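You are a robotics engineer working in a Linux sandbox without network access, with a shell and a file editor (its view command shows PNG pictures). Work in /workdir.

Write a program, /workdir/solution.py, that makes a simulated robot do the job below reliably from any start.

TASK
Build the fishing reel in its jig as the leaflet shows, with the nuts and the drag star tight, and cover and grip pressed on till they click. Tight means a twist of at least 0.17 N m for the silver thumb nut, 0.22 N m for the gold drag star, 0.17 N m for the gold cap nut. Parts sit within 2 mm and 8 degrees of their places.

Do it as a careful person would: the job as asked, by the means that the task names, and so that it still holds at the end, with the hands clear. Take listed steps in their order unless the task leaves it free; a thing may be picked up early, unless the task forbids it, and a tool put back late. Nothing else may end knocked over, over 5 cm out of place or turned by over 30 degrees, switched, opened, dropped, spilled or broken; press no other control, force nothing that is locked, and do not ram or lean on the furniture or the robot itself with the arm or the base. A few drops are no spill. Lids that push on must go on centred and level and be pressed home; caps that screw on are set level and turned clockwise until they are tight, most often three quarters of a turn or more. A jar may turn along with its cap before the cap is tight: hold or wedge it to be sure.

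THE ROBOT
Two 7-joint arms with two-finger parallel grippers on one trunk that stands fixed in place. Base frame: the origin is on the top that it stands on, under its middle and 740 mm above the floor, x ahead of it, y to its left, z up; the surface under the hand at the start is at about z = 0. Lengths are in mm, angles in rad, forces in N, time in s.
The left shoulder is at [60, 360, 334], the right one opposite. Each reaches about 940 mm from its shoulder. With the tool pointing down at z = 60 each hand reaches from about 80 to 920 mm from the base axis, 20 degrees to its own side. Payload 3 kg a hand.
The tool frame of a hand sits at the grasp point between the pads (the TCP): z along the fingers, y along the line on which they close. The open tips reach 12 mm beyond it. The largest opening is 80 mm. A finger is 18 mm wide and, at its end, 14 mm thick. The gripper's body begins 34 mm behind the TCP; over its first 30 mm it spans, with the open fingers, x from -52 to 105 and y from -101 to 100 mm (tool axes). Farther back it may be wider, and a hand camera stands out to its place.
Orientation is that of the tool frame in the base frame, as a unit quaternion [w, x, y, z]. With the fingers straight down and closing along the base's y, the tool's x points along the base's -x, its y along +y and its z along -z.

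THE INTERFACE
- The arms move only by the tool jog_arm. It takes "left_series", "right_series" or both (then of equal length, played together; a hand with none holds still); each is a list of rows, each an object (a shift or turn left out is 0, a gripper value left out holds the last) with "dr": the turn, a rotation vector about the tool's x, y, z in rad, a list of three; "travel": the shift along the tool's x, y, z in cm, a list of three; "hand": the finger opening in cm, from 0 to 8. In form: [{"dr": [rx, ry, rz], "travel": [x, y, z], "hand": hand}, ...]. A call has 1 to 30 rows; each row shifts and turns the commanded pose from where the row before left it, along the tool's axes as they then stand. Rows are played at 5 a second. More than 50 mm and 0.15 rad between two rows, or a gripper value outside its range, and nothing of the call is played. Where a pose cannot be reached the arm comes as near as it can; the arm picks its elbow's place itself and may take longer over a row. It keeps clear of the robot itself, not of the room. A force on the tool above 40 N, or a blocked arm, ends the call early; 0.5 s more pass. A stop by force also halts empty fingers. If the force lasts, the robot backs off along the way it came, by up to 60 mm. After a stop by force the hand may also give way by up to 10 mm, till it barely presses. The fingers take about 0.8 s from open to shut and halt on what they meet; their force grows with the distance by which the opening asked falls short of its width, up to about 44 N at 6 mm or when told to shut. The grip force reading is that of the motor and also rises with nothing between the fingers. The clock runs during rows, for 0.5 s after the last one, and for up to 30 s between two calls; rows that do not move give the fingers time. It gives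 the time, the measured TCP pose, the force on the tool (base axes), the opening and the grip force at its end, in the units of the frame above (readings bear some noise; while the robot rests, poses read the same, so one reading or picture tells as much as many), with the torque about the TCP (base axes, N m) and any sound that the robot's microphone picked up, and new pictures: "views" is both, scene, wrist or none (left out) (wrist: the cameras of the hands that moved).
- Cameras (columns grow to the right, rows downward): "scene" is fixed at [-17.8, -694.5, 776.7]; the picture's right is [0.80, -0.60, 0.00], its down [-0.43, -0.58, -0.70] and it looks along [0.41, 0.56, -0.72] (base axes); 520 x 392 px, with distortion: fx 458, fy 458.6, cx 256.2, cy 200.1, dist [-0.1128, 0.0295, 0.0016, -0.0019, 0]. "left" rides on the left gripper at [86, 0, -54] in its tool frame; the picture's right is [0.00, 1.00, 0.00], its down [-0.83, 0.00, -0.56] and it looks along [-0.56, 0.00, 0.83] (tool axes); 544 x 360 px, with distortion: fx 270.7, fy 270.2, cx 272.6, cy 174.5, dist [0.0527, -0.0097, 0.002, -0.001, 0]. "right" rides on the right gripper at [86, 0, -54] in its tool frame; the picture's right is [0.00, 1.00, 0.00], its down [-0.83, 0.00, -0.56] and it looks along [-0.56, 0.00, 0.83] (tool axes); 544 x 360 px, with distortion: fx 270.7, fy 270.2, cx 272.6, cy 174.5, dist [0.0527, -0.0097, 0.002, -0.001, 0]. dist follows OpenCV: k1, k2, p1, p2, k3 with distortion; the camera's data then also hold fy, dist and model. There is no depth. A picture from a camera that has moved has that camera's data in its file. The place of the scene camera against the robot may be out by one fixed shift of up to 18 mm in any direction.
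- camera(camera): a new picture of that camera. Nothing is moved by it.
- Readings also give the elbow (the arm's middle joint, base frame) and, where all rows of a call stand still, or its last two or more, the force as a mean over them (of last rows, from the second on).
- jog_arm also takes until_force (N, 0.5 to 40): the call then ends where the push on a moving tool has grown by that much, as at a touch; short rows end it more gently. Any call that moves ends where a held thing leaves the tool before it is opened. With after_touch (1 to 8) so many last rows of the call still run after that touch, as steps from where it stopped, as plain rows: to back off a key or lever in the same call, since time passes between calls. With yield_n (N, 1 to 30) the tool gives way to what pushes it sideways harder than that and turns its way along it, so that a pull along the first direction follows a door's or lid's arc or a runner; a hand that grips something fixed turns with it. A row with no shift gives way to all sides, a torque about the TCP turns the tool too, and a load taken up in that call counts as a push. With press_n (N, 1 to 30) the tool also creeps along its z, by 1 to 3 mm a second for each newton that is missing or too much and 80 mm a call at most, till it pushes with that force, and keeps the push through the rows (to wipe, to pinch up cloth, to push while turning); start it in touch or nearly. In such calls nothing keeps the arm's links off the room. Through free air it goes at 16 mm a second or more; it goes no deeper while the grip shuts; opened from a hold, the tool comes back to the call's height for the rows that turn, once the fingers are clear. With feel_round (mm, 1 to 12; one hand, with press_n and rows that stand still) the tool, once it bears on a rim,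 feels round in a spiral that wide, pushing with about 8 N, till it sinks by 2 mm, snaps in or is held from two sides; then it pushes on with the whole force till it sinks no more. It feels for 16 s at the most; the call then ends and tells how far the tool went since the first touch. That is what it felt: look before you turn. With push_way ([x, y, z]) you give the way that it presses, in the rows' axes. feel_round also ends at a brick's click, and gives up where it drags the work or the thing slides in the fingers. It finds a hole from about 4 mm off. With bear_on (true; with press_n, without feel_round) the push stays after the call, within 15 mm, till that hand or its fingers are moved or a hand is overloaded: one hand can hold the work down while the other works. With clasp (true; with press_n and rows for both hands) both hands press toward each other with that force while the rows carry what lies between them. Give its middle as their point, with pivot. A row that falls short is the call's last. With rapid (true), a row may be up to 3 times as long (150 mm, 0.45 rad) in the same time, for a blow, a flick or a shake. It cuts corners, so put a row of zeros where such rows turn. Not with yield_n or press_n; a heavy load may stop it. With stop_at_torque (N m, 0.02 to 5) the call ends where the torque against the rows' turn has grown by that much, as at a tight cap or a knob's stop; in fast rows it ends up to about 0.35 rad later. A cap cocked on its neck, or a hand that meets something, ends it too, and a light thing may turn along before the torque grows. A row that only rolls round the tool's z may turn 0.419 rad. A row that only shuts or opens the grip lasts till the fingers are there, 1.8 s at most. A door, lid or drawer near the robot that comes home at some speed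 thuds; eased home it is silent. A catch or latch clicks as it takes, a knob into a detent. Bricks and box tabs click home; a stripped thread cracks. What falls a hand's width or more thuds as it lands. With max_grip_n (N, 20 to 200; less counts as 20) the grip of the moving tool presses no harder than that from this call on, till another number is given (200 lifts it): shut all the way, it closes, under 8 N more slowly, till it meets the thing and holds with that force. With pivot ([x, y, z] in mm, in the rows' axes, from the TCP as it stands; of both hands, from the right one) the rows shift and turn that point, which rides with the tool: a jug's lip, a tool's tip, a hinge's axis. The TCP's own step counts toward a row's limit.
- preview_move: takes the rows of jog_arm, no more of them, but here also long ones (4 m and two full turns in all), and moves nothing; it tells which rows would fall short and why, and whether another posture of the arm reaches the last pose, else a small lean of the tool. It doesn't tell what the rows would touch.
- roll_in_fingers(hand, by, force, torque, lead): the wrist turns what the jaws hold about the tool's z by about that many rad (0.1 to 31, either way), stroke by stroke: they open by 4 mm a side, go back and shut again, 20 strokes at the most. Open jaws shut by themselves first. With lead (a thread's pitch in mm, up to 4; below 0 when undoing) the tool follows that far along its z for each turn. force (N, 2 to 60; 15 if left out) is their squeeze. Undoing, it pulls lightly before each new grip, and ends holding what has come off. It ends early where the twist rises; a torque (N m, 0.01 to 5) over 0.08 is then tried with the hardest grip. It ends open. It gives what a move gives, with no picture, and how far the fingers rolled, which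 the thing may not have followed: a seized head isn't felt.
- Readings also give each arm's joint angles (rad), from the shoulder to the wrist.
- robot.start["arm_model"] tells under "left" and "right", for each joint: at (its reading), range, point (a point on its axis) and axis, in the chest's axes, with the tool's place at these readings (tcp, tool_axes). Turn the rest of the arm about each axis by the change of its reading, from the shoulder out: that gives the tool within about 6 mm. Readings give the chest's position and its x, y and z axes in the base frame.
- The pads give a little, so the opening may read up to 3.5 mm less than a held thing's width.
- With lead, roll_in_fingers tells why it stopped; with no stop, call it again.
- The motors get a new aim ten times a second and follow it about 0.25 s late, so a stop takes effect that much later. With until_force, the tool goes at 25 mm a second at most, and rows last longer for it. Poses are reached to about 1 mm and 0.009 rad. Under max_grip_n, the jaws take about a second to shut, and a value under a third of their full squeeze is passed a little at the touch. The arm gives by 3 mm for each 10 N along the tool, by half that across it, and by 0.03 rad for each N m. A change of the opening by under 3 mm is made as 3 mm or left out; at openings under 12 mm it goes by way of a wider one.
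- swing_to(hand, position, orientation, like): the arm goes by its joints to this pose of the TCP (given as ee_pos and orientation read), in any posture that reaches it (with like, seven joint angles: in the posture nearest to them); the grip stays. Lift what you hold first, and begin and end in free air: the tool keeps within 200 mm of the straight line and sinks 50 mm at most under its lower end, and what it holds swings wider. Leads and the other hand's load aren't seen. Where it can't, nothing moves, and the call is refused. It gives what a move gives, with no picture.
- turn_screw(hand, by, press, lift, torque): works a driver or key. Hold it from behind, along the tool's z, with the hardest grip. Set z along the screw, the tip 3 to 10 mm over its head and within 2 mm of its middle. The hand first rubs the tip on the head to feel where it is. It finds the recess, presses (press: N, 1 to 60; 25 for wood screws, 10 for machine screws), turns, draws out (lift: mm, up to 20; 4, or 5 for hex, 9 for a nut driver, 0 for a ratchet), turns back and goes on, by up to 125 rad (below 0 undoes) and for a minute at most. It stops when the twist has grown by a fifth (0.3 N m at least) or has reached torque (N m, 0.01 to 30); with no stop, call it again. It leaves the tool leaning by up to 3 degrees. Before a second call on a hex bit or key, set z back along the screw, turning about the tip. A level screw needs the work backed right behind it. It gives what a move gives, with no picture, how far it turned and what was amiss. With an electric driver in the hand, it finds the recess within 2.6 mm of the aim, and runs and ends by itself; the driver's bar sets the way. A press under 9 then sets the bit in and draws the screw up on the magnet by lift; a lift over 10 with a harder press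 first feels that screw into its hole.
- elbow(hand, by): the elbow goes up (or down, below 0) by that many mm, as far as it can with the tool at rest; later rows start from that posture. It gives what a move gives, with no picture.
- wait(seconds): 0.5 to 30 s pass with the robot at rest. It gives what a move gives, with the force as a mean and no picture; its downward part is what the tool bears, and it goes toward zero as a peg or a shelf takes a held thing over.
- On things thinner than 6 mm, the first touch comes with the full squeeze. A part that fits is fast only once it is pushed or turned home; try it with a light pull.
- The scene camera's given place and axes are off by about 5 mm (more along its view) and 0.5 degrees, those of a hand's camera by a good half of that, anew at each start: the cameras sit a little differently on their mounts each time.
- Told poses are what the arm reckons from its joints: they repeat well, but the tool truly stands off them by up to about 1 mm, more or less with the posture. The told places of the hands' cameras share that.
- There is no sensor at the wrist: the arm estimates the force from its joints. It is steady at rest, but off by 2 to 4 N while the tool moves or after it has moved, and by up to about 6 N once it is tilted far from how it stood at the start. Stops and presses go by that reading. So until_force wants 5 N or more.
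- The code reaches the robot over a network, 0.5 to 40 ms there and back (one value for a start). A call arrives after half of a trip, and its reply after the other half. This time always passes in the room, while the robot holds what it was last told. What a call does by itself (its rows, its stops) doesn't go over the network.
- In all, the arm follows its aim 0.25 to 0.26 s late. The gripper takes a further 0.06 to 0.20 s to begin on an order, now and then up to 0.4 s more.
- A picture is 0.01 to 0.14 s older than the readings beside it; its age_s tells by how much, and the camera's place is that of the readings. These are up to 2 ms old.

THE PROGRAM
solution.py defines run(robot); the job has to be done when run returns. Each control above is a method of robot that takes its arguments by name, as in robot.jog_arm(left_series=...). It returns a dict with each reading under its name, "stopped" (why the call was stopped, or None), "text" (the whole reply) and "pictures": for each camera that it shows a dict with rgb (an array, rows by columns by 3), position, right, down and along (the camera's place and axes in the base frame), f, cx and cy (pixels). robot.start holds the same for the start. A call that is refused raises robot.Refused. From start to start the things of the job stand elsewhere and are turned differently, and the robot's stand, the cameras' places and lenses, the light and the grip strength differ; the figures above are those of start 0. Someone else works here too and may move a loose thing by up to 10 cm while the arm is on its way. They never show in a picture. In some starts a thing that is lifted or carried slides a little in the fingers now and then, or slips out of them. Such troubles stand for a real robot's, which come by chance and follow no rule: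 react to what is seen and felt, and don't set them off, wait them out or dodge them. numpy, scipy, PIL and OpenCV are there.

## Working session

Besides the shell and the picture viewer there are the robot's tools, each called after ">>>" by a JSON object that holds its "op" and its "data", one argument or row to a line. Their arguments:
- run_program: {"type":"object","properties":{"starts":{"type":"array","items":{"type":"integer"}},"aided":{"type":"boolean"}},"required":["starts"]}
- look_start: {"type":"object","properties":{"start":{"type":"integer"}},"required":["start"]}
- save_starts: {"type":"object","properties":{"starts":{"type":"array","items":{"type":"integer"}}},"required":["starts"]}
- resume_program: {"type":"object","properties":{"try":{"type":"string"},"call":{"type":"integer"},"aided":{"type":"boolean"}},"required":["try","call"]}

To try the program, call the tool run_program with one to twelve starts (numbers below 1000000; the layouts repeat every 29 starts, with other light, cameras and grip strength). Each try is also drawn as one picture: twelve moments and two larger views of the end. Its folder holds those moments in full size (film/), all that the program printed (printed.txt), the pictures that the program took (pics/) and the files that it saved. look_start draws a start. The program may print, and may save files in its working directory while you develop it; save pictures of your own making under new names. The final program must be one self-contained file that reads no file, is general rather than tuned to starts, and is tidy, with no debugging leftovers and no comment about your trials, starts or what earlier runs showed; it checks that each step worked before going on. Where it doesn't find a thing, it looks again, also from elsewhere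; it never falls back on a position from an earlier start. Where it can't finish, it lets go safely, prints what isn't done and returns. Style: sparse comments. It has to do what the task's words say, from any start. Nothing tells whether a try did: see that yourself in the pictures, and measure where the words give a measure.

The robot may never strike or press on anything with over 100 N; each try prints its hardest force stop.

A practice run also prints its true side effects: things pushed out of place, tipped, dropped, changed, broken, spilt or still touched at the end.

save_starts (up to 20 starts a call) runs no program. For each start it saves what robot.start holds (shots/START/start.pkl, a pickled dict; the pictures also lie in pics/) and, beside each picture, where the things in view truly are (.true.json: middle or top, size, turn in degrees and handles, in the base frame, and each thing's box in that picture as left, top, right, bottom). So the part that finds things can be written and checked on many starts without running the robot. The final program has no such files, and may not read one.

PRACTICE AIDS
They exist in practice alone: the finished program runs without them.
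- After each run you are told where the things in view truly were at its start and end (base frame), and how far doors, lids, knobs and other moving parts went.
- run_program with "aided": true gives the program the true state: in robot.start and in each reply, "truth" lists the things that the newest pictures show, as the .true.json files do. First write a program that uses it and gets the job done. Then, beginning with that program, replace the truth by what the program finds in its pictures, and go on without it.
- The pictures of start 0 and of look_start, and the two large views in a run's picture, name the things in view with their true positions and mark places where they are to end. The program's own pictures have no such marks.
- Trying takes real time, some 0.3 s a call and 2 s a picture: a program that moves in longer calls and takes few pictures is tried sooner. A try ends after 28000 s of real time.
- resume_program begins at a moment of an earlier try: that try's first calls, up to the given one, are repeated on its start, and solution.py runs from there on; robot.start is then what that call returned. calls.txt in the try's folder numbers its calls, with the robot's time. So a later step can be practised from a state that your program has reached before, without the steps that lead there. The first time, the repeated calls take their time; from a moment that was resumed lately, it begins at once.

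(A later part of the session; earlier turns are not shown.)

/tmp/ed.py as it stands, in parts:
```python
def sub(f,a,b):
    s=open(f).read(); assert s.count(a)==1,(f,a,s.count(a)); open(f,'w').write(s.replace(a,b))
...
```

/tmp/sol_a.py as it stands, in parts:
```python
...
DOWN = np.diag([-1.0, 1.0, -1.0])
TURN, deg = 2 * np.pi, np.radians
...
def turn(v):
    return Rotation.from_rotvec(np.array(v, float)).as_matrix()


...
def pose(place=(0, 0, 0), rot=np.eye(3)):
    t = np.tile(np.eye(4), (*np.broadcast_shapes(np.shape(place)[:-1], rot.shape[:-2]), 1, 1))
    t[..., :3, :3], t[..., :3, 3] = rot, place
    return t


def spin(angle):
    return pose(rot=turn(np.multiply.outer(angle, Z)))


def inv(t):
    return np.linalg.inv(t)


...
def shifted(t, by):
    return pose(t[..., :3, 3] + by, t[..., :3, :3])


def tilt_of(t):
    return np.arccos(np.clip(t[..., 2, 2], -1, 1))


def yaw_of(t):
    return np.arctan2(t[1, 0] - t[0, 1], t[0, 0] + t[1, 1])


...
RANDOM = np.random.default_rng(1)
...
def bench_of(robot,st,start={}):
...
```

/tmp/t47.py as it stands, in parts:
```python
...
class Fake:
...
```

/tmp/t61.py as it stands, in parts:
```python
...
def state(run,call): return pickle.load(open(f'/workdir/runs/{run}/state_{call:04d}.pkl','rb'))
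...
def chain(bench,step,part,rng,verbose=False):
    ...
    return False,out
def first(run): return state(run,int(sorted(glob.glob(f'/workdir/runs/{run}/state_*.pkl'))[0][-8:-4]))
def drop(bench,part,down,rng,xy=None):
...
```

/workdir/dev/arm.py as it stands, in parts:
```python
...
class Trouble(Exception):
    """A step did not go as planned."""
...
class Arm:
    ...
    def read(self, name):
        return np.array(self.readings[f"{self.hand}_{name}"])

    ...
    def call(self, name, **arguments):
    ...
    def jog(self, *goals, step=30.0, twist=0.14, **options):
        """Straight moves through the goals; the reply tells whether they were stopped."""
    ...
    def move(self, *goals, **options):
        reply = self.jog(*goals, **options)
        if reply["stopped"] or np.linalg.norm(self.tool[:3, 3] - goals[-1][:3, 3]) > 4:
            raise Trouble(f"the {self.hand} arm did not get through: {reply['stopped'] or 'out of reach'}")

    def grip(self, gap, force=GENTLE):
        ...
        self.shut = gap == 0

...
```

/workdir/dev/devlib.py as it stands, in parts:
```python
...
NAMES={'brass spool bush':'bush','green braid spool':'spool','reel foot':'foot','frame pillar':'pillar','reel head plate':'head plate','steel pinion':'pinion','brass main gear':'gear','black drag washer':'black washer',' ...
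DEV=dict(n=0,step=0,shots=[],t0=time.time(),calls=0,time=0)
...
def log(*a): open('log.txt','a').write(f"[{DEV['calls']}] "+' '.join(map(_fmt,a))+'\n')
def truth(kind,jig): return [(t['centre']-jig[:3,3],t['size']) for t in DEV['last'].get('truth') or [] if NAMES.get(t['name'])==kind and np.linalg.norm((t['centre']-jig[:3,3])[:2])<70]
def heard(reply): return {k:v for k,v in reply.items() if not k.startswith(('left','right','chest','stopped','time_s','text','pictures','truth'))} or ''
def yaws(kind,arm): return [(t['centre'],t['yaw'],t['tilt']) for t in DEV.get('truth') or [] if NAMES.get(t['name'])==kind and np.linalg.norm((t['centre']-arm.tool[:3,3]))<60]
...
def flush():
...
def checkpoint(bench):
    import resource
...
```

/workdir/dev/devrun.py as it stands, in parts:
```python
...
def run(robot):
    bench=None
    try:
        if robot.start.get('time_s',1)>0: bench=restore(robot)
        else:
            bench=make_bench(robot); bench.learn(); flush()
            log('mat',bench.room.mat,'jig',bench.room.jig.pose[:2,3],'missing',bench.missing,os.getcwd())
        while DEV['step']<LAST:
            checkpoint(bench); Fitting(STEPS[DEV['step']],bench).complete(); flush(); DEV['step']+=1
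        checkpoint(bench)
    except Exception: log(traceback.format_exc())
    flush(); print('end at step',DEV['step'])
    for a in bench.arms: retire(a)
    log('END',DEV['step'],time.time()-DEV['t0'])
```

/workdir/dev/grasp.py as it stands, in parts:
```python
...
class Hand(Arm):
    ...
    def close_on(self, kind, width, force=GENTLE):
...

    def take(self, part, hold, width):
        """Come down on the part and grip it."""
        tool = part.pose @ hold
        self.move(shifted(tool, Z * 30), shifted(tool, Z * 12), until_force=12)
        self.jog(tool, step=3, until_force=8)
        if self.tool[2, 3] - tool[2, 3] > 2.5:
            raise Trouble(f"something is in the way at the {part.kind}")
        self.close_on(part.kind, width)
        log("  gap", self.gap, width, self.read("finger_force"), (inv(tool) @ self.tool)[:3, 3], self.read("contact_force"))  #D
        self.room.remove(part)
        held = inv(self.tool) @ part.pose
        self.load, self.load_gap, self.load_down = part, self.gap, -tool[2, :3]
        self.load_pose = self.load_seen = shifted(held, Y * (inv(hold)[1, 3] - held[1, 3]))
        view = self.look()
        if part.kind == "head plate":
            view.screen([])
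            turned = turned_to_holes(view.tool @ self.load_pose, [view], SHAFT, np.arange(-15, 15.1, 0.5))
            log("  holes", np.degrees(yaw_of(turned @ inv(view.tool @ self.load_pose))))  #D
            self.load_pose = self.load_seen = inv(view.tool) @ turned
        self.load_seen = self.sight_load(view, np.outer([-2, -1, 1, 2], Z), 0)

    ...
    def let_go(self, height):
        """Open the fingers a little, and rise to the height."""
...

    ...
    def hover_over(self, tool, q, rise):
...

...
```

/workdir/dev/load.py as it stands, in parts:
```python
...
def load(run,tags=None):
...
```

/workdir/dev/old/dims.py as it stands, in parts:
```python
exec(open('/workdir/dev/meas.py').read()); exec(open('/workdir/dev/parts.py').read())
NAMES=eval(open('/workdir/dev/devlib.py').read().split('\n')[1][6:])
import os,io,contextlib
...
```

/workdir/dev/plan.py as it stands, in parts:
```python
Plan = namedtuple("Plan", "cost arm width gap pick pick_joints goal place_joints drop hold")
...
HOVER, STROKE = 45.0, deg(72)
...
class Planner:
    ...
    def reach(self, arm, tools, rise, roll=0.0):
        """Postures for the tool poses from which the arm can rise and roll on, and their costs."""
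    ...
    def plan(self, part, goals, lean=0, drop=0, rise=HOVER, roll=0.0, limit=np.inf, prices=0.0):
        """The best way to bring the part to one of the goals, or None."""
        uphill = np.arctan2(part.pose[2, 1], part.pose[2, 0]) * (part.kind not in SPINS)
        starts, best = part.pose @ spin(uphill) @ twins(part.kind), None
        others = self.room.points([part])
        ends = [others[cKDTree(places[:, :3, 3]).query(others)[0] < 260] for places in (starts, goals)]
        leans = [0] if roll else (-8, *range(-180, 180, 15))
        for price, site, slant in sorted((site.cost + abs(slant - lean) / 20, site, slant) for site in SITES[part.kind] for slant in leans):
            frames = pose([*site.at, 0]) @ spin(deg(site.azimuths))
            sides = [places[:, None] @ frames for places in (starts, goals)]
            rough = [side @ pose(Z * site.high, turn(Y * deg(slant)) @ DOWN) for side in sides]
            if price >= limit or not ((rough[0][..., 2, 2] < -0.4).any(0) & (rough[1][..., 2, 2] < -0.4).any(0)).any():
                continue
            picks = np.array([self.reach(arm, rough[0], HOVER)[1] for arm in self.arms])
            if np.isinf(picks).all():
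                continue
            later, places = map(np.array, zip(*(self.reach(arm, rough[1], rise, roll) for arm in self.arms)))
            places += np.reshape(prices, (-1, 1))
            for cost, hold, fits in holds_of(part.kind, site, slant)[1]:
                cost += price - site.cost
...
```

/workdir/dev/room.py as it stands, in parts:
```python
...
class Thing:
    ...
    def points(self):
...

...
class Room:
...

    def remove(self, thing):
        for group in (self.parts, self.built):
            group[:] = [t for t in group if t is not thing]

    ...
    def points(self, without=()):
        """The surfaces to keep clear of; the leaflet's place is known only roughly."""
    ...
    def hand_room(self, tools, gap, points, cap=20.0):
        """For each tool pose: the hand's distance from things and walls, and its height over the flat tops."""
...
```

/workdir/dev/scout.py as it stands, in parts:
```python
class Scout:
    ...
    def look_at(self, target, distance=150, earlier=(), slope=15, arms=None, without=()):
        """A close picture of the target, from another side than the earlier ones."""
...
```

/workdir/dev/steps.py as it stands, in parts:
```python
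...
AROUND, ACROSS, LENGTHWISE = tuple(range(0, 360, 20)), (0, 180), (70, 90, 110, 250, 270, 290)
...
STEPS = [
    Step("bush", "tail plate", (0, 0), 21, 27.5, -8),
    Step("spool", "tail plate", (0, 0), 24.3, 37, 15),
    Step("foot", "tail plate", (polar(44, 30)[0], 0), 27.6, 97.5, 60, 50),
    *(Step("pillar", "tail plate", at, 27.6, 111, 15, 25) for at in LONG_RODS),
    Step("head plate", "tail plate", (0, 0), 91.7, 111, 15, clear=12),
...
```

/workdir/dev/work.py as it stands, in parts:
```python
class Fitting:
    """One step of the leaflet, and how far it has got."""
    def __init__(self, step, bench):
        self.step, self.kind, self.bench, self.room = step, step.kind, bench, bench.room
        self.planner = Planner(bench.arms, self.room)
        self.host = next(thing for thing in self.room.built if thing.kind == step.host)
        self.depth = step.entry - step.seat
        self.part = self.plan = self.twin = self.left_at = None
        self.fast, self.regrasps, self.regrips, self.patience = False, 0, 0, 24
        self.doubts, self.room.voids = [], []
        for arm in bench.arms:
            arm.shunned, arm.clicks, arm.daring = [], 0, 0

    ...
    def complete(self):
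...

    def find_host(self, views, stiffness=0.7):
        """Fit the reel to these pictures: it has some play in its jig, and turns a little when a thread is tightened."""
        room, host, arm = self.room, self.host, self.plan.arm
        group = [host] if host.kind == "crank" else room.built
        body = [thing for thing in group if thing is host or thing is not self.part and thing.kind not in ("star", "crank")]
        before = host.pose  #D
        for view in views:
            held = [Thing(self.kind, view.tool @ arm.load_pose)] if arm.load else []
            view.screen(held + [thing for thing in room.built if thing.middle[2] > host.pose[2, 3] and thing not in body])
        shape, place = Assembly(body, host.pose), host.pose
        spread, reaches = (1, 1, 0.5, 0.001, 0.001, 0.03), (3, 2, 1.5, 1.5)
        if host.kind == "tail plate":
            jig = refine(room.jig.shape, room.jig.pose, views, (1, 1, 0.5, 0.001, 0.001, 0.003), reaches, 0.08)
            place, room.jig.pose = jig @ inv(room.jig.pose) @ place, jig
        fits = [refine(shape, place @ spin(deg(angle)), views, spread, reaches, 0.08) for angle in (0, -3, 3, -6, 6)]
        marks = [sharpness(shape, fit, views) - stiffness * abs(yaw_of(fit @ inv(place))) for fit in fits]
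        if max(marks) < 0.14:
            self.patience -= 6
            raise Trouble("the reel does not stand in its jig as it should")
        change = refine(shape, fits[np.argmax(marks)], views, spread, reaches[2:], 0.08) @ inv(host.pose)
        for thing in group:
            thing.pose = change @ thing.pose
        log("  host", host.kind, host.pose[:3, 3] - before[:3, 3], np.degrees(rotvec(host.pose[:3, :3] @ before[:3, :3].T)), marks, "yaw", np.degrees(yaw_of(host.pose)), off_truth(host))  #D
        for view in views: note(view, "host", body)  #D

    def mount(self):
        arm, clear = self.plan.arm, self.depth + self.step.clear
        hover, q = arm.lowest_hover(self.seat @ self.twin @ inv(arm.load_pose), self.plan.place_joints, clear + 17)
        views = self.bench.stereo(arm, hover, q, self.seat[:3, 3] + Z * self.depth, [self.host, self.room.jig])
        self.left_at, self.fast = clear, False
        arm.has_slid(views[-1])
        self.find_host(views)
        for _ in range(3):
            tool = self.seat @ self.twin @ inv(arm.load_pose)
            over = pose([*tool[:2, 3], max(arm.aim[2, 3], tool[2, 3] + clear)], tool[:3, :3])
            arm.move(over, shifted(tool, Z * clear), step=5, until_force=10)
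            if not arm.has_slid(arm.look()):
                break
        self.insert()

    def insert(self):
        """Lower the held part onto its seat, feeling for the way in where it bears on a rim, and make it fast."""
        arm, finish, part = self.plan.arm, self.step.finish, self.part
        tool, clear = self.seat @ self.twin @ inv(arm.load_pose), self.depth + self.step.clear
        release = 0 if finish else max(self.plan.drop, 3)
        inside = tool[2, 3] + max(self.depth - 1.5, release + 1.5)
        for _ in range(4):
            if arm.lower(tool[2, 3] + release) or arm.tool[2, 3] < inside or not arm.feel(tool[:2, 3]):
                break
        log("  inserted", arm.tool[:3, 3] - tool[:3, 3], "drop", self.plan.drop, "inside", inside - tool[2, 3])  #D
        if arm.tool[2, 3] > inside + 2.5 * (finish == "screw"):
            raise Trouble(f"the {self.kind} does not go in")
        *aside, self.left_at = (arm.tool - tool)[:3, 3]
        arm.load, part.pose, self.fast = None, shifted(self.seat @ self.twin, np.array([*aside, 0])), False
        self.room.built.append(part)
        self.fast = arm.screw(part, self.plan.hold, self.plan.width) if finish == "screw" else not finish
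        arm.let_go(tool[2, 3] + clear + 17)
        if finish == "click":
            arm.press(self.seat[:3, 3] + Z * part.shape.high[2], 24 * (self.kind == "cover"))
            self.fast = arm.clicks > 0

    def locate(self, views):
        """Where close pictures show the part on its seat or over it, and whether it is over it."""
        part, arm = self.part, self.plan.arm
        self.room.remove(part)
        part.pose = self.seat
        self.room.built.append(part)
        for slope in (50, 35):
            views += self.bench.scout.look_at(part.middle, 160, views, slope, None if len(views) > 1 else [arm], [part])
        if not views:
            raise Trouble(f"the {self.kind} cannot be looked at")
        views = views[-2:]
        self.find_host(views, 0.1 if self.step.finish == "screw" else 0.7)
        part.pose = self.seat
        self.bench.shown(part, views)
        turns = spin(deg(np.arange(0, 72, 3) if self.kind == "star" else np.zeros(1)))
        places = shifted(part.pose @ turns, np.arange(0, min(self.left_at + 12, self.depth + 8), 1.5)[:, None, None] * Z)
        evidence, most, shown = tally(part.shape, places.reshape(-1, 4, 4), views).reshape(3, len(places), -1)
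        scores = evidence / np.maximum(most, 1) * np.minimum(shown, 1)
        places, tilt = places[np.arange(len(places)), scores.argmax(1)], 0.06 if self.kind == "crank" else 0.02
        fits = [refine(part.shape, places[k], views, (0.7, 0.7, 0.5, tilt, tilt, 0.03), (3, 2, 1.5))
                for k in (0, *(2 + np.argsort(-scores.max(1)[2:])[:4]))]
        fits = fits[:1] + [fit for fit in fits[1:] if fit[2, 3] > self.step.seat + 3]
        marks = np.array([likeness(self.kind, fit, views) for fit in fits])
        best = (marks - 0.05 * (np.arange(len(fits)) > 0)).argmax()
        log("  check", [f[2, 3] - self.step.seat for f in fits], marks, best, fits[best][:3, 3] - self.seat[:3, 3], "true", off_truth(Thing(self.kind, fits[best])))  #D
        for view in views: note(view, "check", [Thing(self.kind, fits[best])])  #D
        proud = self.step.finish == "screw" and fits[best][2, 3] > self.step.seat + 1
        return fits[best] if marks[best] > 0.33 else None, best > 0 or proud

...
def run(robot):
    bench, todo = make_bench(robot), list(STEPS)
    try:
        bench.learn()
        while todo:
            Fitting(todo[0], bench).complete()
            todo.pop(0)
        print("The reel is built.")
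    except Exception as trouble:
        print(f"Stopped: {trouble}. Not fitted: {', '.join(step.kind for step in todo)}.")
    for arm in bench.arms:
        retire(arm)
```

```bash
cd /workdir/dev; mkdir -p old/ctx11; cp *.py old/ctx11/; python3 - <<'EOF'
exec(open('/tmp/ed.py').read())
f='work.py'
sub(f,'''        self.host = next(thing for thing in self.room.built if thing.kind == step.host)
''','''        self.host = self.room.fitted(step.host)
''')
sub('room.py','''    def remove(self, thing):''','''    def fitted(self, kind):
        return next(thing for thing in self.built if thing.kind == kind)

    def remove(self, thing):''')
sub(f,'def find_host(self, views, stiffness=0.7):','def find_host(self, host, views, stiffness=0.7):')
sub(f,'room, host, arm = self.room, self.host, self.plan.arm','room, arm = self.room, self.plan.arm')
sub(f,'        self.find_host(views)\n','        self.find_host(self.host, views)\n')
sub(f,'self.find_host(views, 0.1 if','self.find_host(self.host, views, 0.1 if')
sub(f,'''        self.insert()


def make_bench''','''        self.insert()

    def square_crank(self):
        """Tightening the cap drags the crank through its play on the shaft: ease it back into line with the frame."""
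        arm, crank, frame = self.plan.arm, self.host, self.room.fitted("frame")
        for _ in range(6):
            views = []
            for slope in (25, 40):
                views += self.bench.scout.look_at(crank.middle, 160, views, slope, without=[crank])
            for host in (frame, crank):
                self.find_host(host, views, 0.1)
            self.part.pose, askew = self.seat, yaw_of(crank.pose @ inv(frame.pose))
            log("SQUARE frame", np.degrees(yaw_of(frame.pose)), "rel", np.degrees(askew), (inv(frame.pose) @ self.seat)[:2, 3], reel_truth())  #D
            tools = crank.pose @ pose([31, 0, 13]) @ spin(deg(ACROSS)) @ pose(rot=DOWN)
            q, cost = self.planner.reach(arm, tools, HOVER)
            if abs(askew) < deg(1) or np.isinf(cost).all():
                return
            tool = tools[cost.argmin()]
            arm.grip(26)
            arm.hover_over(tool, q[cost.argmin()], 35)
            arm.come_to_grip(crank.kind, tool, 18)
            for a in np.linspace(0, 1, 4)[1:] * (1 + 2 * (_ == 5)): arm.jog(frame.pose @ spin(-a * (askew + np.sign(askew) * deg(0.5))) @ inv(frame.pose) @ tool); arm.call("camera", camera=arm.hand); log("  turn", np.degrees(yaw_of(arm.tool @ inv(tool))), arm.gap, arm.read("contact_force"), arm.read("torque"), heard(DEV["last"]), reel_truth())  #D
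            arm.jog(frame.pose @ spin(-askew - np.sign(askew) * deg(0.5)) @ inv(frame.pose) @ tool)
            arm.let_go(tool[2, 3] + HOVER)


def make_bench''')
sub(f,'''            Fitting(todo[0], bench).complete()
            todo.pop(0)
''','''            fitting = Fitting(todo[0], bench)
            fitting.complete()
            todo.pop(0)
        with suppress(Trouble):
            fitting.square_crank()
''')
f='grasp.py'
sub(f,'''    def take(self, part, hold, width):
        """Come down on the part and grip it."""
        tool = part.pose @ hold
        self.move(shifted(tool, Z * 30), shifted(tool, Z * 12), until_force=12)
        self.jog(tool, step=3, until_force=8)
        if self.tool[2, 3] - tool[2, 3] > 2.5:
            raise Trouble(f"something is in the way at the {part.kind}")
        self.close_on(part.kind, width)
''','''    def come_to_grip(self, kind, tool, width):
        self.move(shifted(tool, Z * 30), shifted(tool, Z * 12), until_force=12)
        self.jog(tool, step=3, until_force=8)
        if self.tool[2, 3] - tool[2, 3] > 2.5:
            raise Trouble(f"something is in the way at the {kind}")
        self.close_on(kind, width)

    def take(self, part, hold, width):
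        """Come down on the part, grip it, and see how it sits between the pads."""
        tool = part.pose @ hold
        self.come_to_grip(part.kind, tool, width)
''')
sub('devlib.py','def heard(','''def reel_truth(): return [(NAMES.get(t['name']),t['centre'],t['yaw'],t['tilt']) for t in DEV.get('truth') or [] if NAMES.get(t['name']) in('crank','cap','head plate','grip','star')]
def heard(''')
sub('devrun.py',"checkpoint(bench); Fitting(STEPS[DEV['step']],bench).complete(); flush(); DEV['step']+=1\n        checkpoint(bench)","checkpoint(bench); F=Fitting(STEPS[DEV['step']],bench); F.complete(); flush(); DEV['step']+=1\n        checkpoint(bench); F.square_crank()")
f='plan.py'
sub(f,'''            rough = [side @ pose(Z * site.high, turn(Y * deg(slant)) @ DOWN) for side in sides]
''','''            height = RANDOM.uniform(site.low, site.high) if self.arms[0].daring else site.high
            rough = [side @ pose(Z * height, turn(Y * deg(slant)) @ DOWN) for side in sides]
''')
EOF
./build.sh devlib devrun; sed -n 50,80p /tmp/t61.py; cat /tmp/t47.py | cut -c1-220; ls ../runs/035_start58/state*|tail -2; tail -30 ../runs/035_start58/log.txt | cut -c1-200 | head -12
```

```text
    rng=np.random.default_rng(int(os.environ.get('SEED',0)))
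    for run,step,down,xy in (('027_start8',0,None,None),('027_start9',16,-Y,(443,-395)),('027_start0',18,None,None),('027_start14',18,None,None),('027_start5',13,None,None),('027_start5',6,None,None),('027_start5',7,None,None)):
        bench=bench_at(first(run),step); kind=STEPS[step].kind; ps=[p for p in bench.room.parts if p.kind==kind]
        if not ps: ps=[Thing(kind,np.eye(4))]; bench.room.parts+=ps
        part=ps[0]
        if down is not None: drop(bench,part,down,rng,xy)
        print(run,kind,part.middle,np.degrees(tilt_of(part.pose)).round(),*chain(bench,step,part,rng),flush=True)
# dry run of the flow with a kinematic stand-in, from a recorded state
import os; os.makedirs('/tmp/dry',exist_ok=True); os.chdir('/tmp/dry'); open('log.txt','w')
exec(open('/workdir/solution.py').read())
_fh=Fitting.find_host
def _f2(s,*a):
    try: _fh(s,*a)
    except Trouble: pass
Fitting.find_host=_f2
class Fake:
    class Refused(Exception): pass
    def __init__(s,rd):
        s.r=dict(rd,stopped=None,text=''); s.r.pop('heard',None); s.ch={h:Chain(rd['arm_model'][h],np.array(rd['chest position']),rd['chest axes']) for h in('left','right')}; s.w=25; s.n=0
    def set(s,h,q,T=None):
        T=s.ch[h].forward(q)[0][0] if T is None else T
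        s.r.update({h+'_joint angles':list(q),h+'_ee_pos':list(T[:3,3]),h+'_orientation':Rotation.from_matrix(T[:3,:3]).as_quat(scalar_first=True)}); return dict(s.r)
    def swing_to(s,hand,position,orientation,like): return s.set(hand,np.array(like),pose(position,Rotation.from_quat(orientation,scalar_first=True).as_matrix()))
    def wait(s,seconds): return dict(s.r)
    def jog_arm(s,**kw):
        stop=None
        for h in('left','right'):
            if h+'_series' not in kw: continue
            q=np.array(s.r[h+'_joint angles']); P=pose(kw.get('pivot',(0,0,0))); T=pose(s.r[h+'_ee_pos'],Rotation.from_quat(s.r[h+'_orientation'],scalar_first=True).as_matrix())
            for r in kw[h+'_series']:
                assert np.linalg.norm(r.get('dr',[0,0,0]))<=(0.45 if kw.get('rapid') else 0.15),r
                T=T@P@pose(np.array(r.get('travel',[0,0,0]))*10,turn(r.get('dr',[0,0,0])))@inv(P)
                if 'hand' in r: s.r[h+'_finger_gap']=r['hand']*10 or s.w
                q=s.ch[h].solve(T,q,rounds=6)[0][0]
                if 'stop_at_torque' in kw:
                    s.n+=1
                    if s.n>25: stop='torque'; break
            s.set(h,q,T)
        return dict(s.r,stopped=stop)
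    def camera(s,camera):
        T=pose(s.r[camera+'_ee_pos'],Rotation.from_quat(s.r[camera+'_orientation'],scalar_first=True).as_matrix()); R=T[:3,:3]
        return dict(s.r,pictures={camera:dict(rgb=np.random.default_rng(0).integers(60,90,(360,544,3)).astype(np.uint8),position=apply(T,CAMERA),right=R@Y,down=R@np.cross(CAMERA_AXIS,Y),along=R@CAMERA_AXIS,f=270,cx=272,c
for run,call in (('014_start2',401),('026_start2',1649),('026_start2',2138),('026_start2',1577)):
    st=pickle.load(open(f'/workdir/runs/{run}/state_{call:04d}.pkl','rb')); F=Fake(st['rd']); bench=bench_of(F,st); f=Fitting(STEPS[st['step']],bench)
    part=f.part=next(p for p in bench.room.parts if p.kind==f.kind)
    for _ in range(2):
        plan,direct=f.choose(part); F.w=plan.width; arm=plan.arm; part.pose=plan.pick@inv(plan.hold); arm.grip(plan.gap)
        bench.stereo(arm,shifted(plan.pick,Z*HOVER),plan.pick_joints,part.middle,[part]); arm.take(part,plan.hold,plan.width); arm.move(shifted(arm.aim,Z*HOVER))
        if direct: break
        f.set_down(arm)
    f.plan,f.twin=plan,inv(f.seat)@plan.goal
    if f.step.finish=='screw':
        low=arm.lower; arm.lower=lambda h:low(h+6.5*THREADS[f.kind][0])
    f.mount(); print(f.kind,plan.cost,f.fast,f.locate([])[1]); f.regrip(shifted(f.seat,Z*4)); f.recover(); retire(arm)
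print(open('log.txt').read()[:9000])
open('log.txt','w')
f.verify(); print(f.left_at, bench.missing); print(open('log.txt').read()[:3000])
../runs/035_start58/state_1424.pkl
../runs/035_start58/state_1619.pkl
[1619] == STEP 18 grip t 2689.80 real 5639.59 cpu 700.32 MB 517
[1628]   gone grip (345.09 -88.61 15.42) -
[1634]   survey for grip (grip)
[1691]   survey for grip (grip)
[1745]   survey for grip (grip)
[1795]   survey for grip (grip)
[1852]   survey for grip (grip)
[1906]   found grip (345.07 -88.31 16.21) 55.18 267.40 -
[1918]   gone grip (345.07 -88.31 16.21) -
[1925]   survey for grip (grip)
[1982]   survey for grip (grip)
[2036]   survey for grip (grip)
```

```bash
cd /workdir; cat > /tmp/t109.py <<'EOF'
__name__='x'; exec(open('/tmp/t61.py').read())
rng=np.random.default_rng(0)
for k in range(2):
    bench=bench_of(object(),state('035_start58',1619)); part=[p for p in bench.room.parts if p.kind=='grip'][0]
    print(part.middle,np.degrees(tilt_of(part.pose)),*chain(bench,18,part,rng),flush=True)
src=open('/tmp/t47.py').read(); exec(src[src.index('_fh='):src.index("for run,call in")])
open('log.txt','w')
for run in ('035_start63','035_start44','035_start66','035_start74','035_start36','035_start32','034_start47','034_start46'):
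    st=pickle.load(open(sorted(glob.glob(f'/workdir/runs/{run}/state_*.pkl'))[-1],'rb')); F=Fake(st['rd']); F.w=18; bench=bench_of(F,st)
    f=Fitting(STEPS[18],bench); f.part=bench.room.built[-1]; c=f.host
    tools=c.pose@pose([31,0,13])@spin(deg(ACROSS))@pose(rot=DOWN)
    print(run,np.degrees(yaw_of(c.pose@inv(bench.room.fitted('frame').pose))),[f.planner.reach(a,tools,HOVER)[1] for a in bench.arms],bench.room.hand_room(tools,26,bench.room.points([c])))
    if run=='035_start63':
        f.plan=Plan(0,bench.arms[0],*[None]*8); f.square_crank(); print(open('log.txt').read()[:1200])
EOF
timeout 500 python3 /tmp/t109.py 2>&1 | cut -c1-260
```

```text
[345.09 -88.61  15.42] 55.7641907103427 True ['direct c0.7 r t0 lean48 cpu7']
[345.09 -88.61  15.42] 55.7641907103427 True ['direct c0.7 r t0 lean48 cpu8']
035_start63 -3.091207449792359 [array([0., 0.]), array([0., 0.])] (array([3.7, 3.7]), array([20., 20.]))
[4]   host frame (-0.07 -0.13 0.07) (-0.01 -0.00 -0.16) (0.24 0.24 0.24 0.23 0.24) yaw -2.67 <0.5 0.6 1.3 y-93.0 t0>
[4]   host crank (-0.24 -0.17 0.30) (-0.00 -0.00 0.31) (0.28 0.25 0.25 0.24 0.24) yaw -5.45 <1.0 0.2 0.3 y-95.0 t0>
[4] SQUARE frame -2.67 rel -2.78 (36.06 -2.60) ((head plate (285.00 1.00 129.00) -93.00 0) (crank (283.00 0.00 166.00) -95.00 0))
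[11]   turn 1.09 18.00 (-1.50 -0.60 -0.10) (0.10 -0.17 -0.08) {'arm_model': {'left': {'at': [0.38729, 0.08412, 0.11083, 2.09352, -0.01134, 0.96395, 0.5037], 'range': [[-2.86234, 2.86234], [-1.72788, 1.72788], [-2.86234, 2.86234], [0.10472, 3.03687], [-2.86234,
035_start44 -1.3033867771943521 [array([0., 0.]), array([0., 0.])] (array([4.08, 4.08]), array([20., 20.]))
035_start66 -1.7030943304014077 [array([0., 0.]), array([0., 0.])] (array([6.71, 6.71]), array([20., 20.]))
035_start74 0.5311067292203895 [array([0.91, 0.91]), array([0., 0.])] (array([5.16, 5.16]), array([20., 20.]))
035_start36 -0.5689272683086585 [array([0., 0.]), array([0., 0.])] (array([6.86, 6.86]), array([20., 20.]))
035_start32 -0.6612038683789324 [array([0., 0.]), array([0., 0.])] (array([6.46, 6.46]), array([20., 20.]))
034_start47 -0.9648808085167404 [array([0., 0.]), array([0., 0.])] (array([7.59, 7.59]), array([20., 20.]))
034_start46 -2.088179221786481 [array([0., 0.]), array([0., 0.])] (array([4.59, 4.59]), array([20., 20.]))
```

>>> {"op": "run_program", "data": {
  "starts": [58,60,67,69,71,59,75],
  "aided": true
}}

```text
start 58: the program ran to its end; ended at 2636 s after 1646 calls; force stops 1, the hardest at 40 N; side effects: none; picture: runs/037_start58/film.png
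truly, at the start (base frame, mm): brass spool bush middle [210.0, -129.0, 8.0], turned -63.0 degrees; green braid spool middle [347.0, 353.0, 56.0], turned 180.0 degrees; reel foot middle [232.0, 447.0, 13.0], turned 167.0 degrees; frame pillar middle [267.0, 255.0, 42.0], turned -95.0 degrees; frame pillar middle [262.0, 200.0, 42.0], turned -95.0 degrees; reel head plate middle [380.0, 201.0, 48.0], turned 68.0 degrees; steel pinion middle [321.0, -322.0, 16.0], turned 83.0 degrees; brass main gear middle [65.0, -143.0, 5.0], turned -150.0 degrees; black drag washer middle [350.0, -140.0, 19.0], turned -90.0 degrees; steel drag washer middle [350.0, -210.0, 20.0], turned -90.0 degrees; black drag washer middle [350.0, -280.0, 19.0], turned -90.0 degrees; flanged drag sleeve middle [502.0, -337.0, 9.0], turned 18.0 degrees; crank arm middle [421.0, -356.0, 31.0], turned -129.0 degrees; silver thumb nut middle [221.0, 289.0, 9.0], turned 52.0 degrees; silver thumb nut middle [456.0, 398.0, 17.0], turned 108.0 degrees; black gear cover middle [412.0, -252.0, 23.0], turned -164.0 degrees
truly, at the end (base frame, mm): green braid spool middle [285.0, -1.0, 70.0], turned -23.0 degrees; reel foot middle [329.0, 1.0, 60.0], turned 93.0 degrees; frame pillar middle [272.0, -43.0, 60.0], turned 132.0 degrees; reel head plate middle [285.0, -1.0, 129.0], turned -87.0 degrees; crank arm middle [283.0, -1.0, 166.0], turned -88.0 degrees; silver thumb nut middle [272.0, -43.0, 109.0], turned -54.0 degrees; silver thumb nut middle [268.0, 39.0, 109.0], turned -69.0 degrees; black gear cover middle [267.0, -2.0, 114.0], turned -87.0 degrees; gold drag star middle [259.0, -4.0, 143.0], turned -128.0 degrees; gold cap nut middle [260.0, -2.0, 166.0], turned 131.0 degrees; black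 crank grip middle [322.0, 0.0, 175.0], turned -167.0 degrees
end at step 19

start 60: the program ran to its end; ended at 2300 s after 1493 calls; force stops 0; side effects: none; picture: runs/037_start60/film.png
truly, at the start (base frame, mm): brass spool bush middle [233.0, 311.0, 8.0], turned -142.0 degrees; green braid spool middle [503.0, 306.0, 46.0], turned -27.0 degrees; reel foot middle [352.0, 301.0, 23.0], turned 59.0 degrees; frame pillar middle [290.0, 242.0, 42.0], turned -89.0 degrees; frame pillar middle [291.0, 187.0, 42.0], turned -89.0 degrees; reel head plate middle [409.0, 152.0, 48.0], turned -89.0 degrees; brass main gear middle [510.0, -441.0, 5.0], turned 46.0 degrees; black drag washer middle [350.0, -140.0, 19.0], turned -90.0 degrees; steel drag washer middle [350.0, -210.0, 20.0], turned -90.0 degrees; black drag washer middle [350.0, -280.0, 19.0], turned -90.0 degrees; flanged drag sleeve middle [185.0, -312.0, 9.0], turned 101.0 degrees; crank arm middle [433.0, -104.0, 25.0], turned -133.0 degrees; silver thumb nut middle [220.0, 126.0, 7.0], turned -68.0 degrees; black gear cover middle [426.0, -5.0, 13.0], turned -144.0 degrees; gold drag star middle [291.0, -419.0, 16.0], turned -59.0 degrees; gold cap nut middle [321.0, -91.0, 7.0], turned 37.0 degrees
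truly, at the end (base frame, mm): green braid spool middle [285.0, -2.0, 70.0], turned 154.0 degrees; reel foot middle [329.0, 1.0, 60.0], turned 93.0 degrees; frame pillar middle [272.0, -43.0, 60.0], turned -40.0 degrees; reel head plate middle [285.0, -1.0, 129.0], turned -87.0 degrees; crank arm middle [283.0, -1.0, 166.0], turned -87.0 degrees; silver thumb nut middle [272.0, -43.0, 109.0], turned -71.0 degrees; silver thumb nut middle [268.0, 39.0, 109.0], turned 175.0 degrees; black gear cover middle [267.0, -2.0, 114.0], turned -87.0 degrees; gold drag star middle [260.0, -1.0, 143.0], turned 90.0 degrees; gold cap nut middle [260.0, -3.0, 166.0], turned 23.0 degrees; black crank grip middle [321.0, 1.0, 175.0], turned 146.0 degrees
end at step 19

start 67: the program ran to its end; ended at 2539 s after 1522 calls; force stops 0; side effects: none; picture: runs/037_start67/film.png
truly, at the start (base frame, mm): brass spool bush middle [340.0, 385.0, 18.0], turned -21.0 degrees; green braid spool middle [207.0, 366.0, 46.0], turned 134.0 degrees; frame pillar middle [283.0, 310.0, 42.0], turned -90.0 degrees; frame pillar middle [283.0, 255.0, 42.0], turned -90.0 degrees; reel head plate middle [393.0, 177.0, 48.0], turned 104.0 degrees; brass main gear middle [145.0, 78.0, 5.0], turned 13.0 degrees; black drag washer middle [345.0, -82.0, 19.0], turned -88.0 degrees; steel drag washer middle [347.0, -152.0, 20.0], turned -88.0 degrees; black drag washer middle [349.0, -222.0, 19.0], turned -88.0 degrees; flanged drag sleeve middle [202.0, -71.0, 9.0], turned -109.0 degrees; crank arm middle [443.0, -395.0, 9.0], turned 134.0 degrees; silver thumb nut middle [411.0, 76.0, 7.0], turned 148.0 degrees; silver thumb nut middle [396.0, 284.0, 17.0], turned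 -157.0 degrees; black gear cover middle [278.0, -193.0, 23.0], turned 96.0 degrees; gold drag star middle [428.0, -232.0, 16.0], turned -41.0 degrees; gold cap nut middle [284.0, -356.0, 17.0], turned -138.0 degrees
truly, at the end (base frame, mm): green braid spool middle [285.0, 49.0, 70.0], turned 142.0 degrees; reel foot middle [329.0, 51.0, 60.0], turned 93.0 degrees; frame pillar middle [272.0, 7.0, 60.0], turned 161.0 degrees; reel head plate middle [284.0, 49.0, 129.0], turned -87.0 degrees; flanged drag sleeve middle [260.0, 48.0, 128.0], turned 58.0 degrees; crank arm middle [283.0, 49.0, 166.0], turned -89.0 degrees; silver thumb nut middle [272.0, 7.0, 109.0], turned 115.0 degrees; silver thumb nut middle [268.0, 89.0, 109.0], turned -135.0 degrees; black gear cover middle [267.0, 48.0, 114.0], turned -86.0 degrees; gold drag star middle [258.0, 49.0, 143.0], turned 157.0 degrees; gold cap nut middle [259.0, 48.0, 166.0], turned 122.0 degrees; black crank grip middle [321.0, 50.0, 175.0], turned 8.0 degrees
end at step 19

start 69: the program ran to its end; ended at 2379 s after 1510 calls; force stops 0; side effects: none; picture: runs/037_start69/film.png
truly, at the start (base frame, mm): brass spool bush middle [217.0, 12.0, 8.0], turned 140.0 degrees; green braid spool middle [378.0, 522.0, 56.0], turned 87.0 degrees; reel foot middle [53.0, 119.0, 13.0], turned 146.0 degrees; frame pillar middle [283.0, 360.0, 42.0], turned -90.0 degrees; frame pillar middle [283.0, 305.0, 42.0], turned -90.0 degrees; reel head plate middle [500.0, 493.0, 43.0], turned -174.0 degrees; steel pinion middle [287.0, -239.0, 16.0], turned 39.0 degrees; black drag washer middle [350.0, -40.0, 19.0], turned -90.0 degrees; steel drag washer middle [350.0, -110.0, 20.0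], turned -90.0 degrees; black drag washer middle [350.0, -180.0, 19.0], turned -90.0 degrees; flanged drag sleeve middle [207.0, -159.0, 9.0], turned 19.0 degrees; crank arm middle [410.0, -116.0, 25.0], turned 136.0 degrees; silver thumb nut middle [466.0, 95.0, 7.0], turned -10.0 degrees; silver thumb nut middle [194.0, 380.0, 7.0], turned -112.0 degrees; black gear cover middle [425.0, -7.0, 23.0], turned -96.0 degrees; gold drag star middle [509.0, -199.0, 6.0], turned 136.0 degrees
truly, at the end (base frame, mm): green braid spool middle [284.0, 98.0, 70.0], turned 133.0 degrees; reel foot middle [329.0, 101.0, 60.0], turned 93.0 degrees; frame pillar middle [272.0, 57.0, 60.0], turned -167.0 degrees; reel head plate middle [284.0, 99.0, 129.0], turned -87.0 degrees; flanged drag sleeve middle [260.0, 97.0, 128.0], turned 49.0 degrees; crank arm middle [283.0, 98.0, 166.0], turned -89.0 degrees; silver thumb nut middle [272.0, 57.0, 109.0], turned -70.0 degrees; silver thumb nut middle [268.0, 139.0, 109.0], turned 5.0 degrees; black gear cover middle [267.0, 98.0, 114.0], turned -87.0 degrees; gold drag star middle [261.0, 98.0, 143.0], turned 29.0 degrees; gold cap nut middle [259.0, 97.0, 166.0], turned -144.0 degrees; black crank grip middle [321.0, 99.0, 175.0], turned 114.0 degrees
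end at step 19

start 71: the program ran to its end; ended at 3164 s after 1878 calls; force stops 0; side effects: none; picture: runs/037_start71/film.png
truly, at the start (base frame, mm): brass spool bush middle [416.0, 466.0, 18.0], turned 173.0 degrees; reel foot middle [117.0, 208.0, 13.0], turned -163.0 degrees; frame pillar middle [239.0, 364.0, 42.0], turned -90.0 degrees; frame pillar middle [239.0, 309.0, 42.0], turned -90.0 degrees; reel head plate middle [363.0, 77.0, 38.0], turned 87.0 degrees; steel pinion middle [321.0, -390.0, 6.0], turned -150.0 degrees; brass main gear middle [267.0, -380.0, 5.0], turned 79.0 degrees; black drag washer middle [300.0, -40.0, 19.0], turned -90.0 degrees; steel drag washer middle [300.0, -110.0, 20.0], turned -90.0 degrees; black drag washer middle [300.0, -180.0, 19.0], turned -90.0 degrees; flanged drag sleeve middle [411.0, -280.0, 19.0], turned 26.0 degrees; crank arm middle [220.0, 10.0, 15.0], turned 98.0 degrees; silver thumb nut middle [457.0, 358.0, 7.0], turned 28.0 degrees; black gear cover middle [370.0, -45.0, 23.0], turned -90.0 degrees; gold drag star middle [302.0, -250.0, 16.0], turned -10.0 degrees; gold cap nut middle [504.0, -155.0, 7.0], turned -147.0 degrees
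truly, at the end (base frame, mm): green braid spool middle [235.0, 99.0, 70.0], turned -73.0 degrees; reel foot middle [279.0, 102.0, 60.0], turned -87.0 degrees; reel head plate middle [235.0, 99.0, 129.0], turned -87.0 degrees; crank arm middle [233.0, 98.0, 166.0], turned -89.0 degrees; silver thumb nut middle [218.0, 139.0, 109.0], turned -178.0 degrees; silver thumb nut middle [222.0, 57.0, 109.0], turned -63.0 degrees; black gear cover middle [217.0, 98.0, 114.0], turned -88.0 degrees; gold drag star middle [209.0, 99.0, 143.0], turned 103.0 degrees; gold cap nut middle [210.0, 97.0, 166.0], turned 72.0 degrees; black crank grip middle [271.0, 99.0, 175.0], turned 59.0 degrees
end at step 19

start 59: the program ran to its end; ended at 2540 s after 1570 calls; force stops 0; side effects: none; picture: runs/037_start59/film.png
truly, at the start (base frame, mm): brass spool bush middle [346.0, 356.0, 18.0], turned -62.0 degrees; green braid spool middle [406.0, 472.0, 46.0], turned 4.0 degrees; reel foot middle [188.0, 532.0, 13.0], turned 9.0 degrees; frame pillar middle [197.0, 313.0, 42.0], turned -103.0 degrees; frame pillar middle [185.0, 260.0, 42.0], turned -103.0 degrees; reel head plate middle [288.0, 231.0, 48.0], turned 122.0 degrees; steel pinion middle [456.0, -59.0, 6.0], turned 94.0 degrees; brass main gear middle [457.0, -116.0, 15.0], turned -71.0 degrees; black drag washer middle [350.0, -140.0, 19.0], turned -90.0 degrees; steel drag washer middle [350.0, -210.0, 20.0], turned -90.0 degrees; black drag washer middle [350.0, -280.0, 19.0], turned -90.0 degrees; flanged drag sleeve middle [266.0, -451.0, 9.0], turned -165.0 degrees; crank arm middle [416.0, -345.0, 27.0], turned 80.0 degrees; silver thumb nut middle [385.0, 55.0, 7.0], turned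 179.0 degrees; silver thumb nut middle [501.0, 328.0, 7.0], turned -144.0 degrees; black gear cover middle [249.0, -367.0, 23.0], turned -95.0 degrees
truly, at the end (base frame, mm): green braid spool middle [285.0, -1.0, 70.0], turned 68.0 degrees; reel foot middle [329.0, 2.0, 60.0], turned 93.0 degrees; frame pillar middle [272.0, -43.0, 60.0], turned 39.0 degrees; reel head plate middle [285.0, -1.0, 129.0], turned -87.0 degrees; flanged drag sleeve middle [260.0, -2.0, 128.0], turned 148.0 degrees; crank arm middle [283.0, -1.0, 166.0], turned -89.0 degrees; silver thumb nut middle [272.0, -43.0, 109.0], turned 82.0 degrees; silver thumb nut middle [268.0, 40.0, 109.0], turned -177.0 degrees; black gear cover middle [267.0, -2.0, 114.0], turned -87.0 degrees; gold drag star middle [262.0, -3.0, 143.0], turned -19.0 degrees; gold cap nut middle [260.0, -2.0, 166.0], turned -94.0 degrees; black crank grip middle [322.0, 0.0, 175.0], turned -18.0 degrees
end at step 19

start 75: the program ran to its end; ended at 2324 s after 1511 calls; force stops 0; side effects: none; picture: runs/037_start75/film.png
truly, at the start (base frame, mm): brass spool bush middle [404.0, -55.0, 8.0], turned 42.0 degrees; green braid spool middle [485.0, 303.0, 47.0], turned -25.0 degrees; reel foot middle [255.0, 153.0, 23.0], turned 37.0 degrees; frame pillar middle [275.0, 250.0, 42.0], turned -87.0 degrees; frame pillar middle [278.0, 195.0, 42.0], turned -87.0 degrees; reel head plate middle [397.0, 164.0, 48.0], turned -87.0 degrees; steel pinion middle [464.0, -321.0, 6.0], turned -176.0 degrees; brass main gear middle [145.0, 50.0, 5.0], turned 46.0 degrees; black drag washer middle [286.0, -150.0, 19.0], turned -84.0 degrees; steel drag washer middle [294.0, -220.0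, 20.0], turned -84.0 degrees; black drag washer middle [301.0, -289.0, 19.0], turned -84.0 degrees; flanged drag sleeve middle [236.0, -402.0, 19.0], turned 48.0 degrees; crank arm middle [258.0, -308.0, 25.0], turned 81.0 degrees; silver thumb nut middle [390.0, 338.0, 17.0], turned 40.0 degrees; silver thumb nut middle [181.0, 140.0, 7.0], turned 33.0 degrees; black gear cover middle [416.0, 0.0, 13.0], turned -89.0 degrees
truly, at the end (base frame, mm): green braid spool middle [285.0, -1.0, 70.0], turned 160.0 degrees; reel foot middle [329.0, 2.0, 60.0], turned 93.0 degrees; frame pillar middle [272.0, -43.0, 60.0], turned -42.0 degrees; reel head plate middle [284.0, -1.0, 129.0], turned -87.0 degrees; crank arm middle [283.0, -2.0, 166.0], turned -88.0 degrees; silver thumb nut middle [268.0, 39.0, 109.0], turned -90.0 degrees; silver thumb nut middle [272.0, -43.0, 109.0], turned -118.0 degrees; black gear cover middle [267.0, -2.0, 114.0], turned -87.0 degrees; gold drag star middle [258.0, -1.0, 143.0], turned 123.0 degrees; gold cap nut middle [259.0, -2.0, 166.0], turned 51.0 degrees; black crank grip middle [321.0, -1.0, 175.0], turned -78.0 degrees
end at step 19
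```

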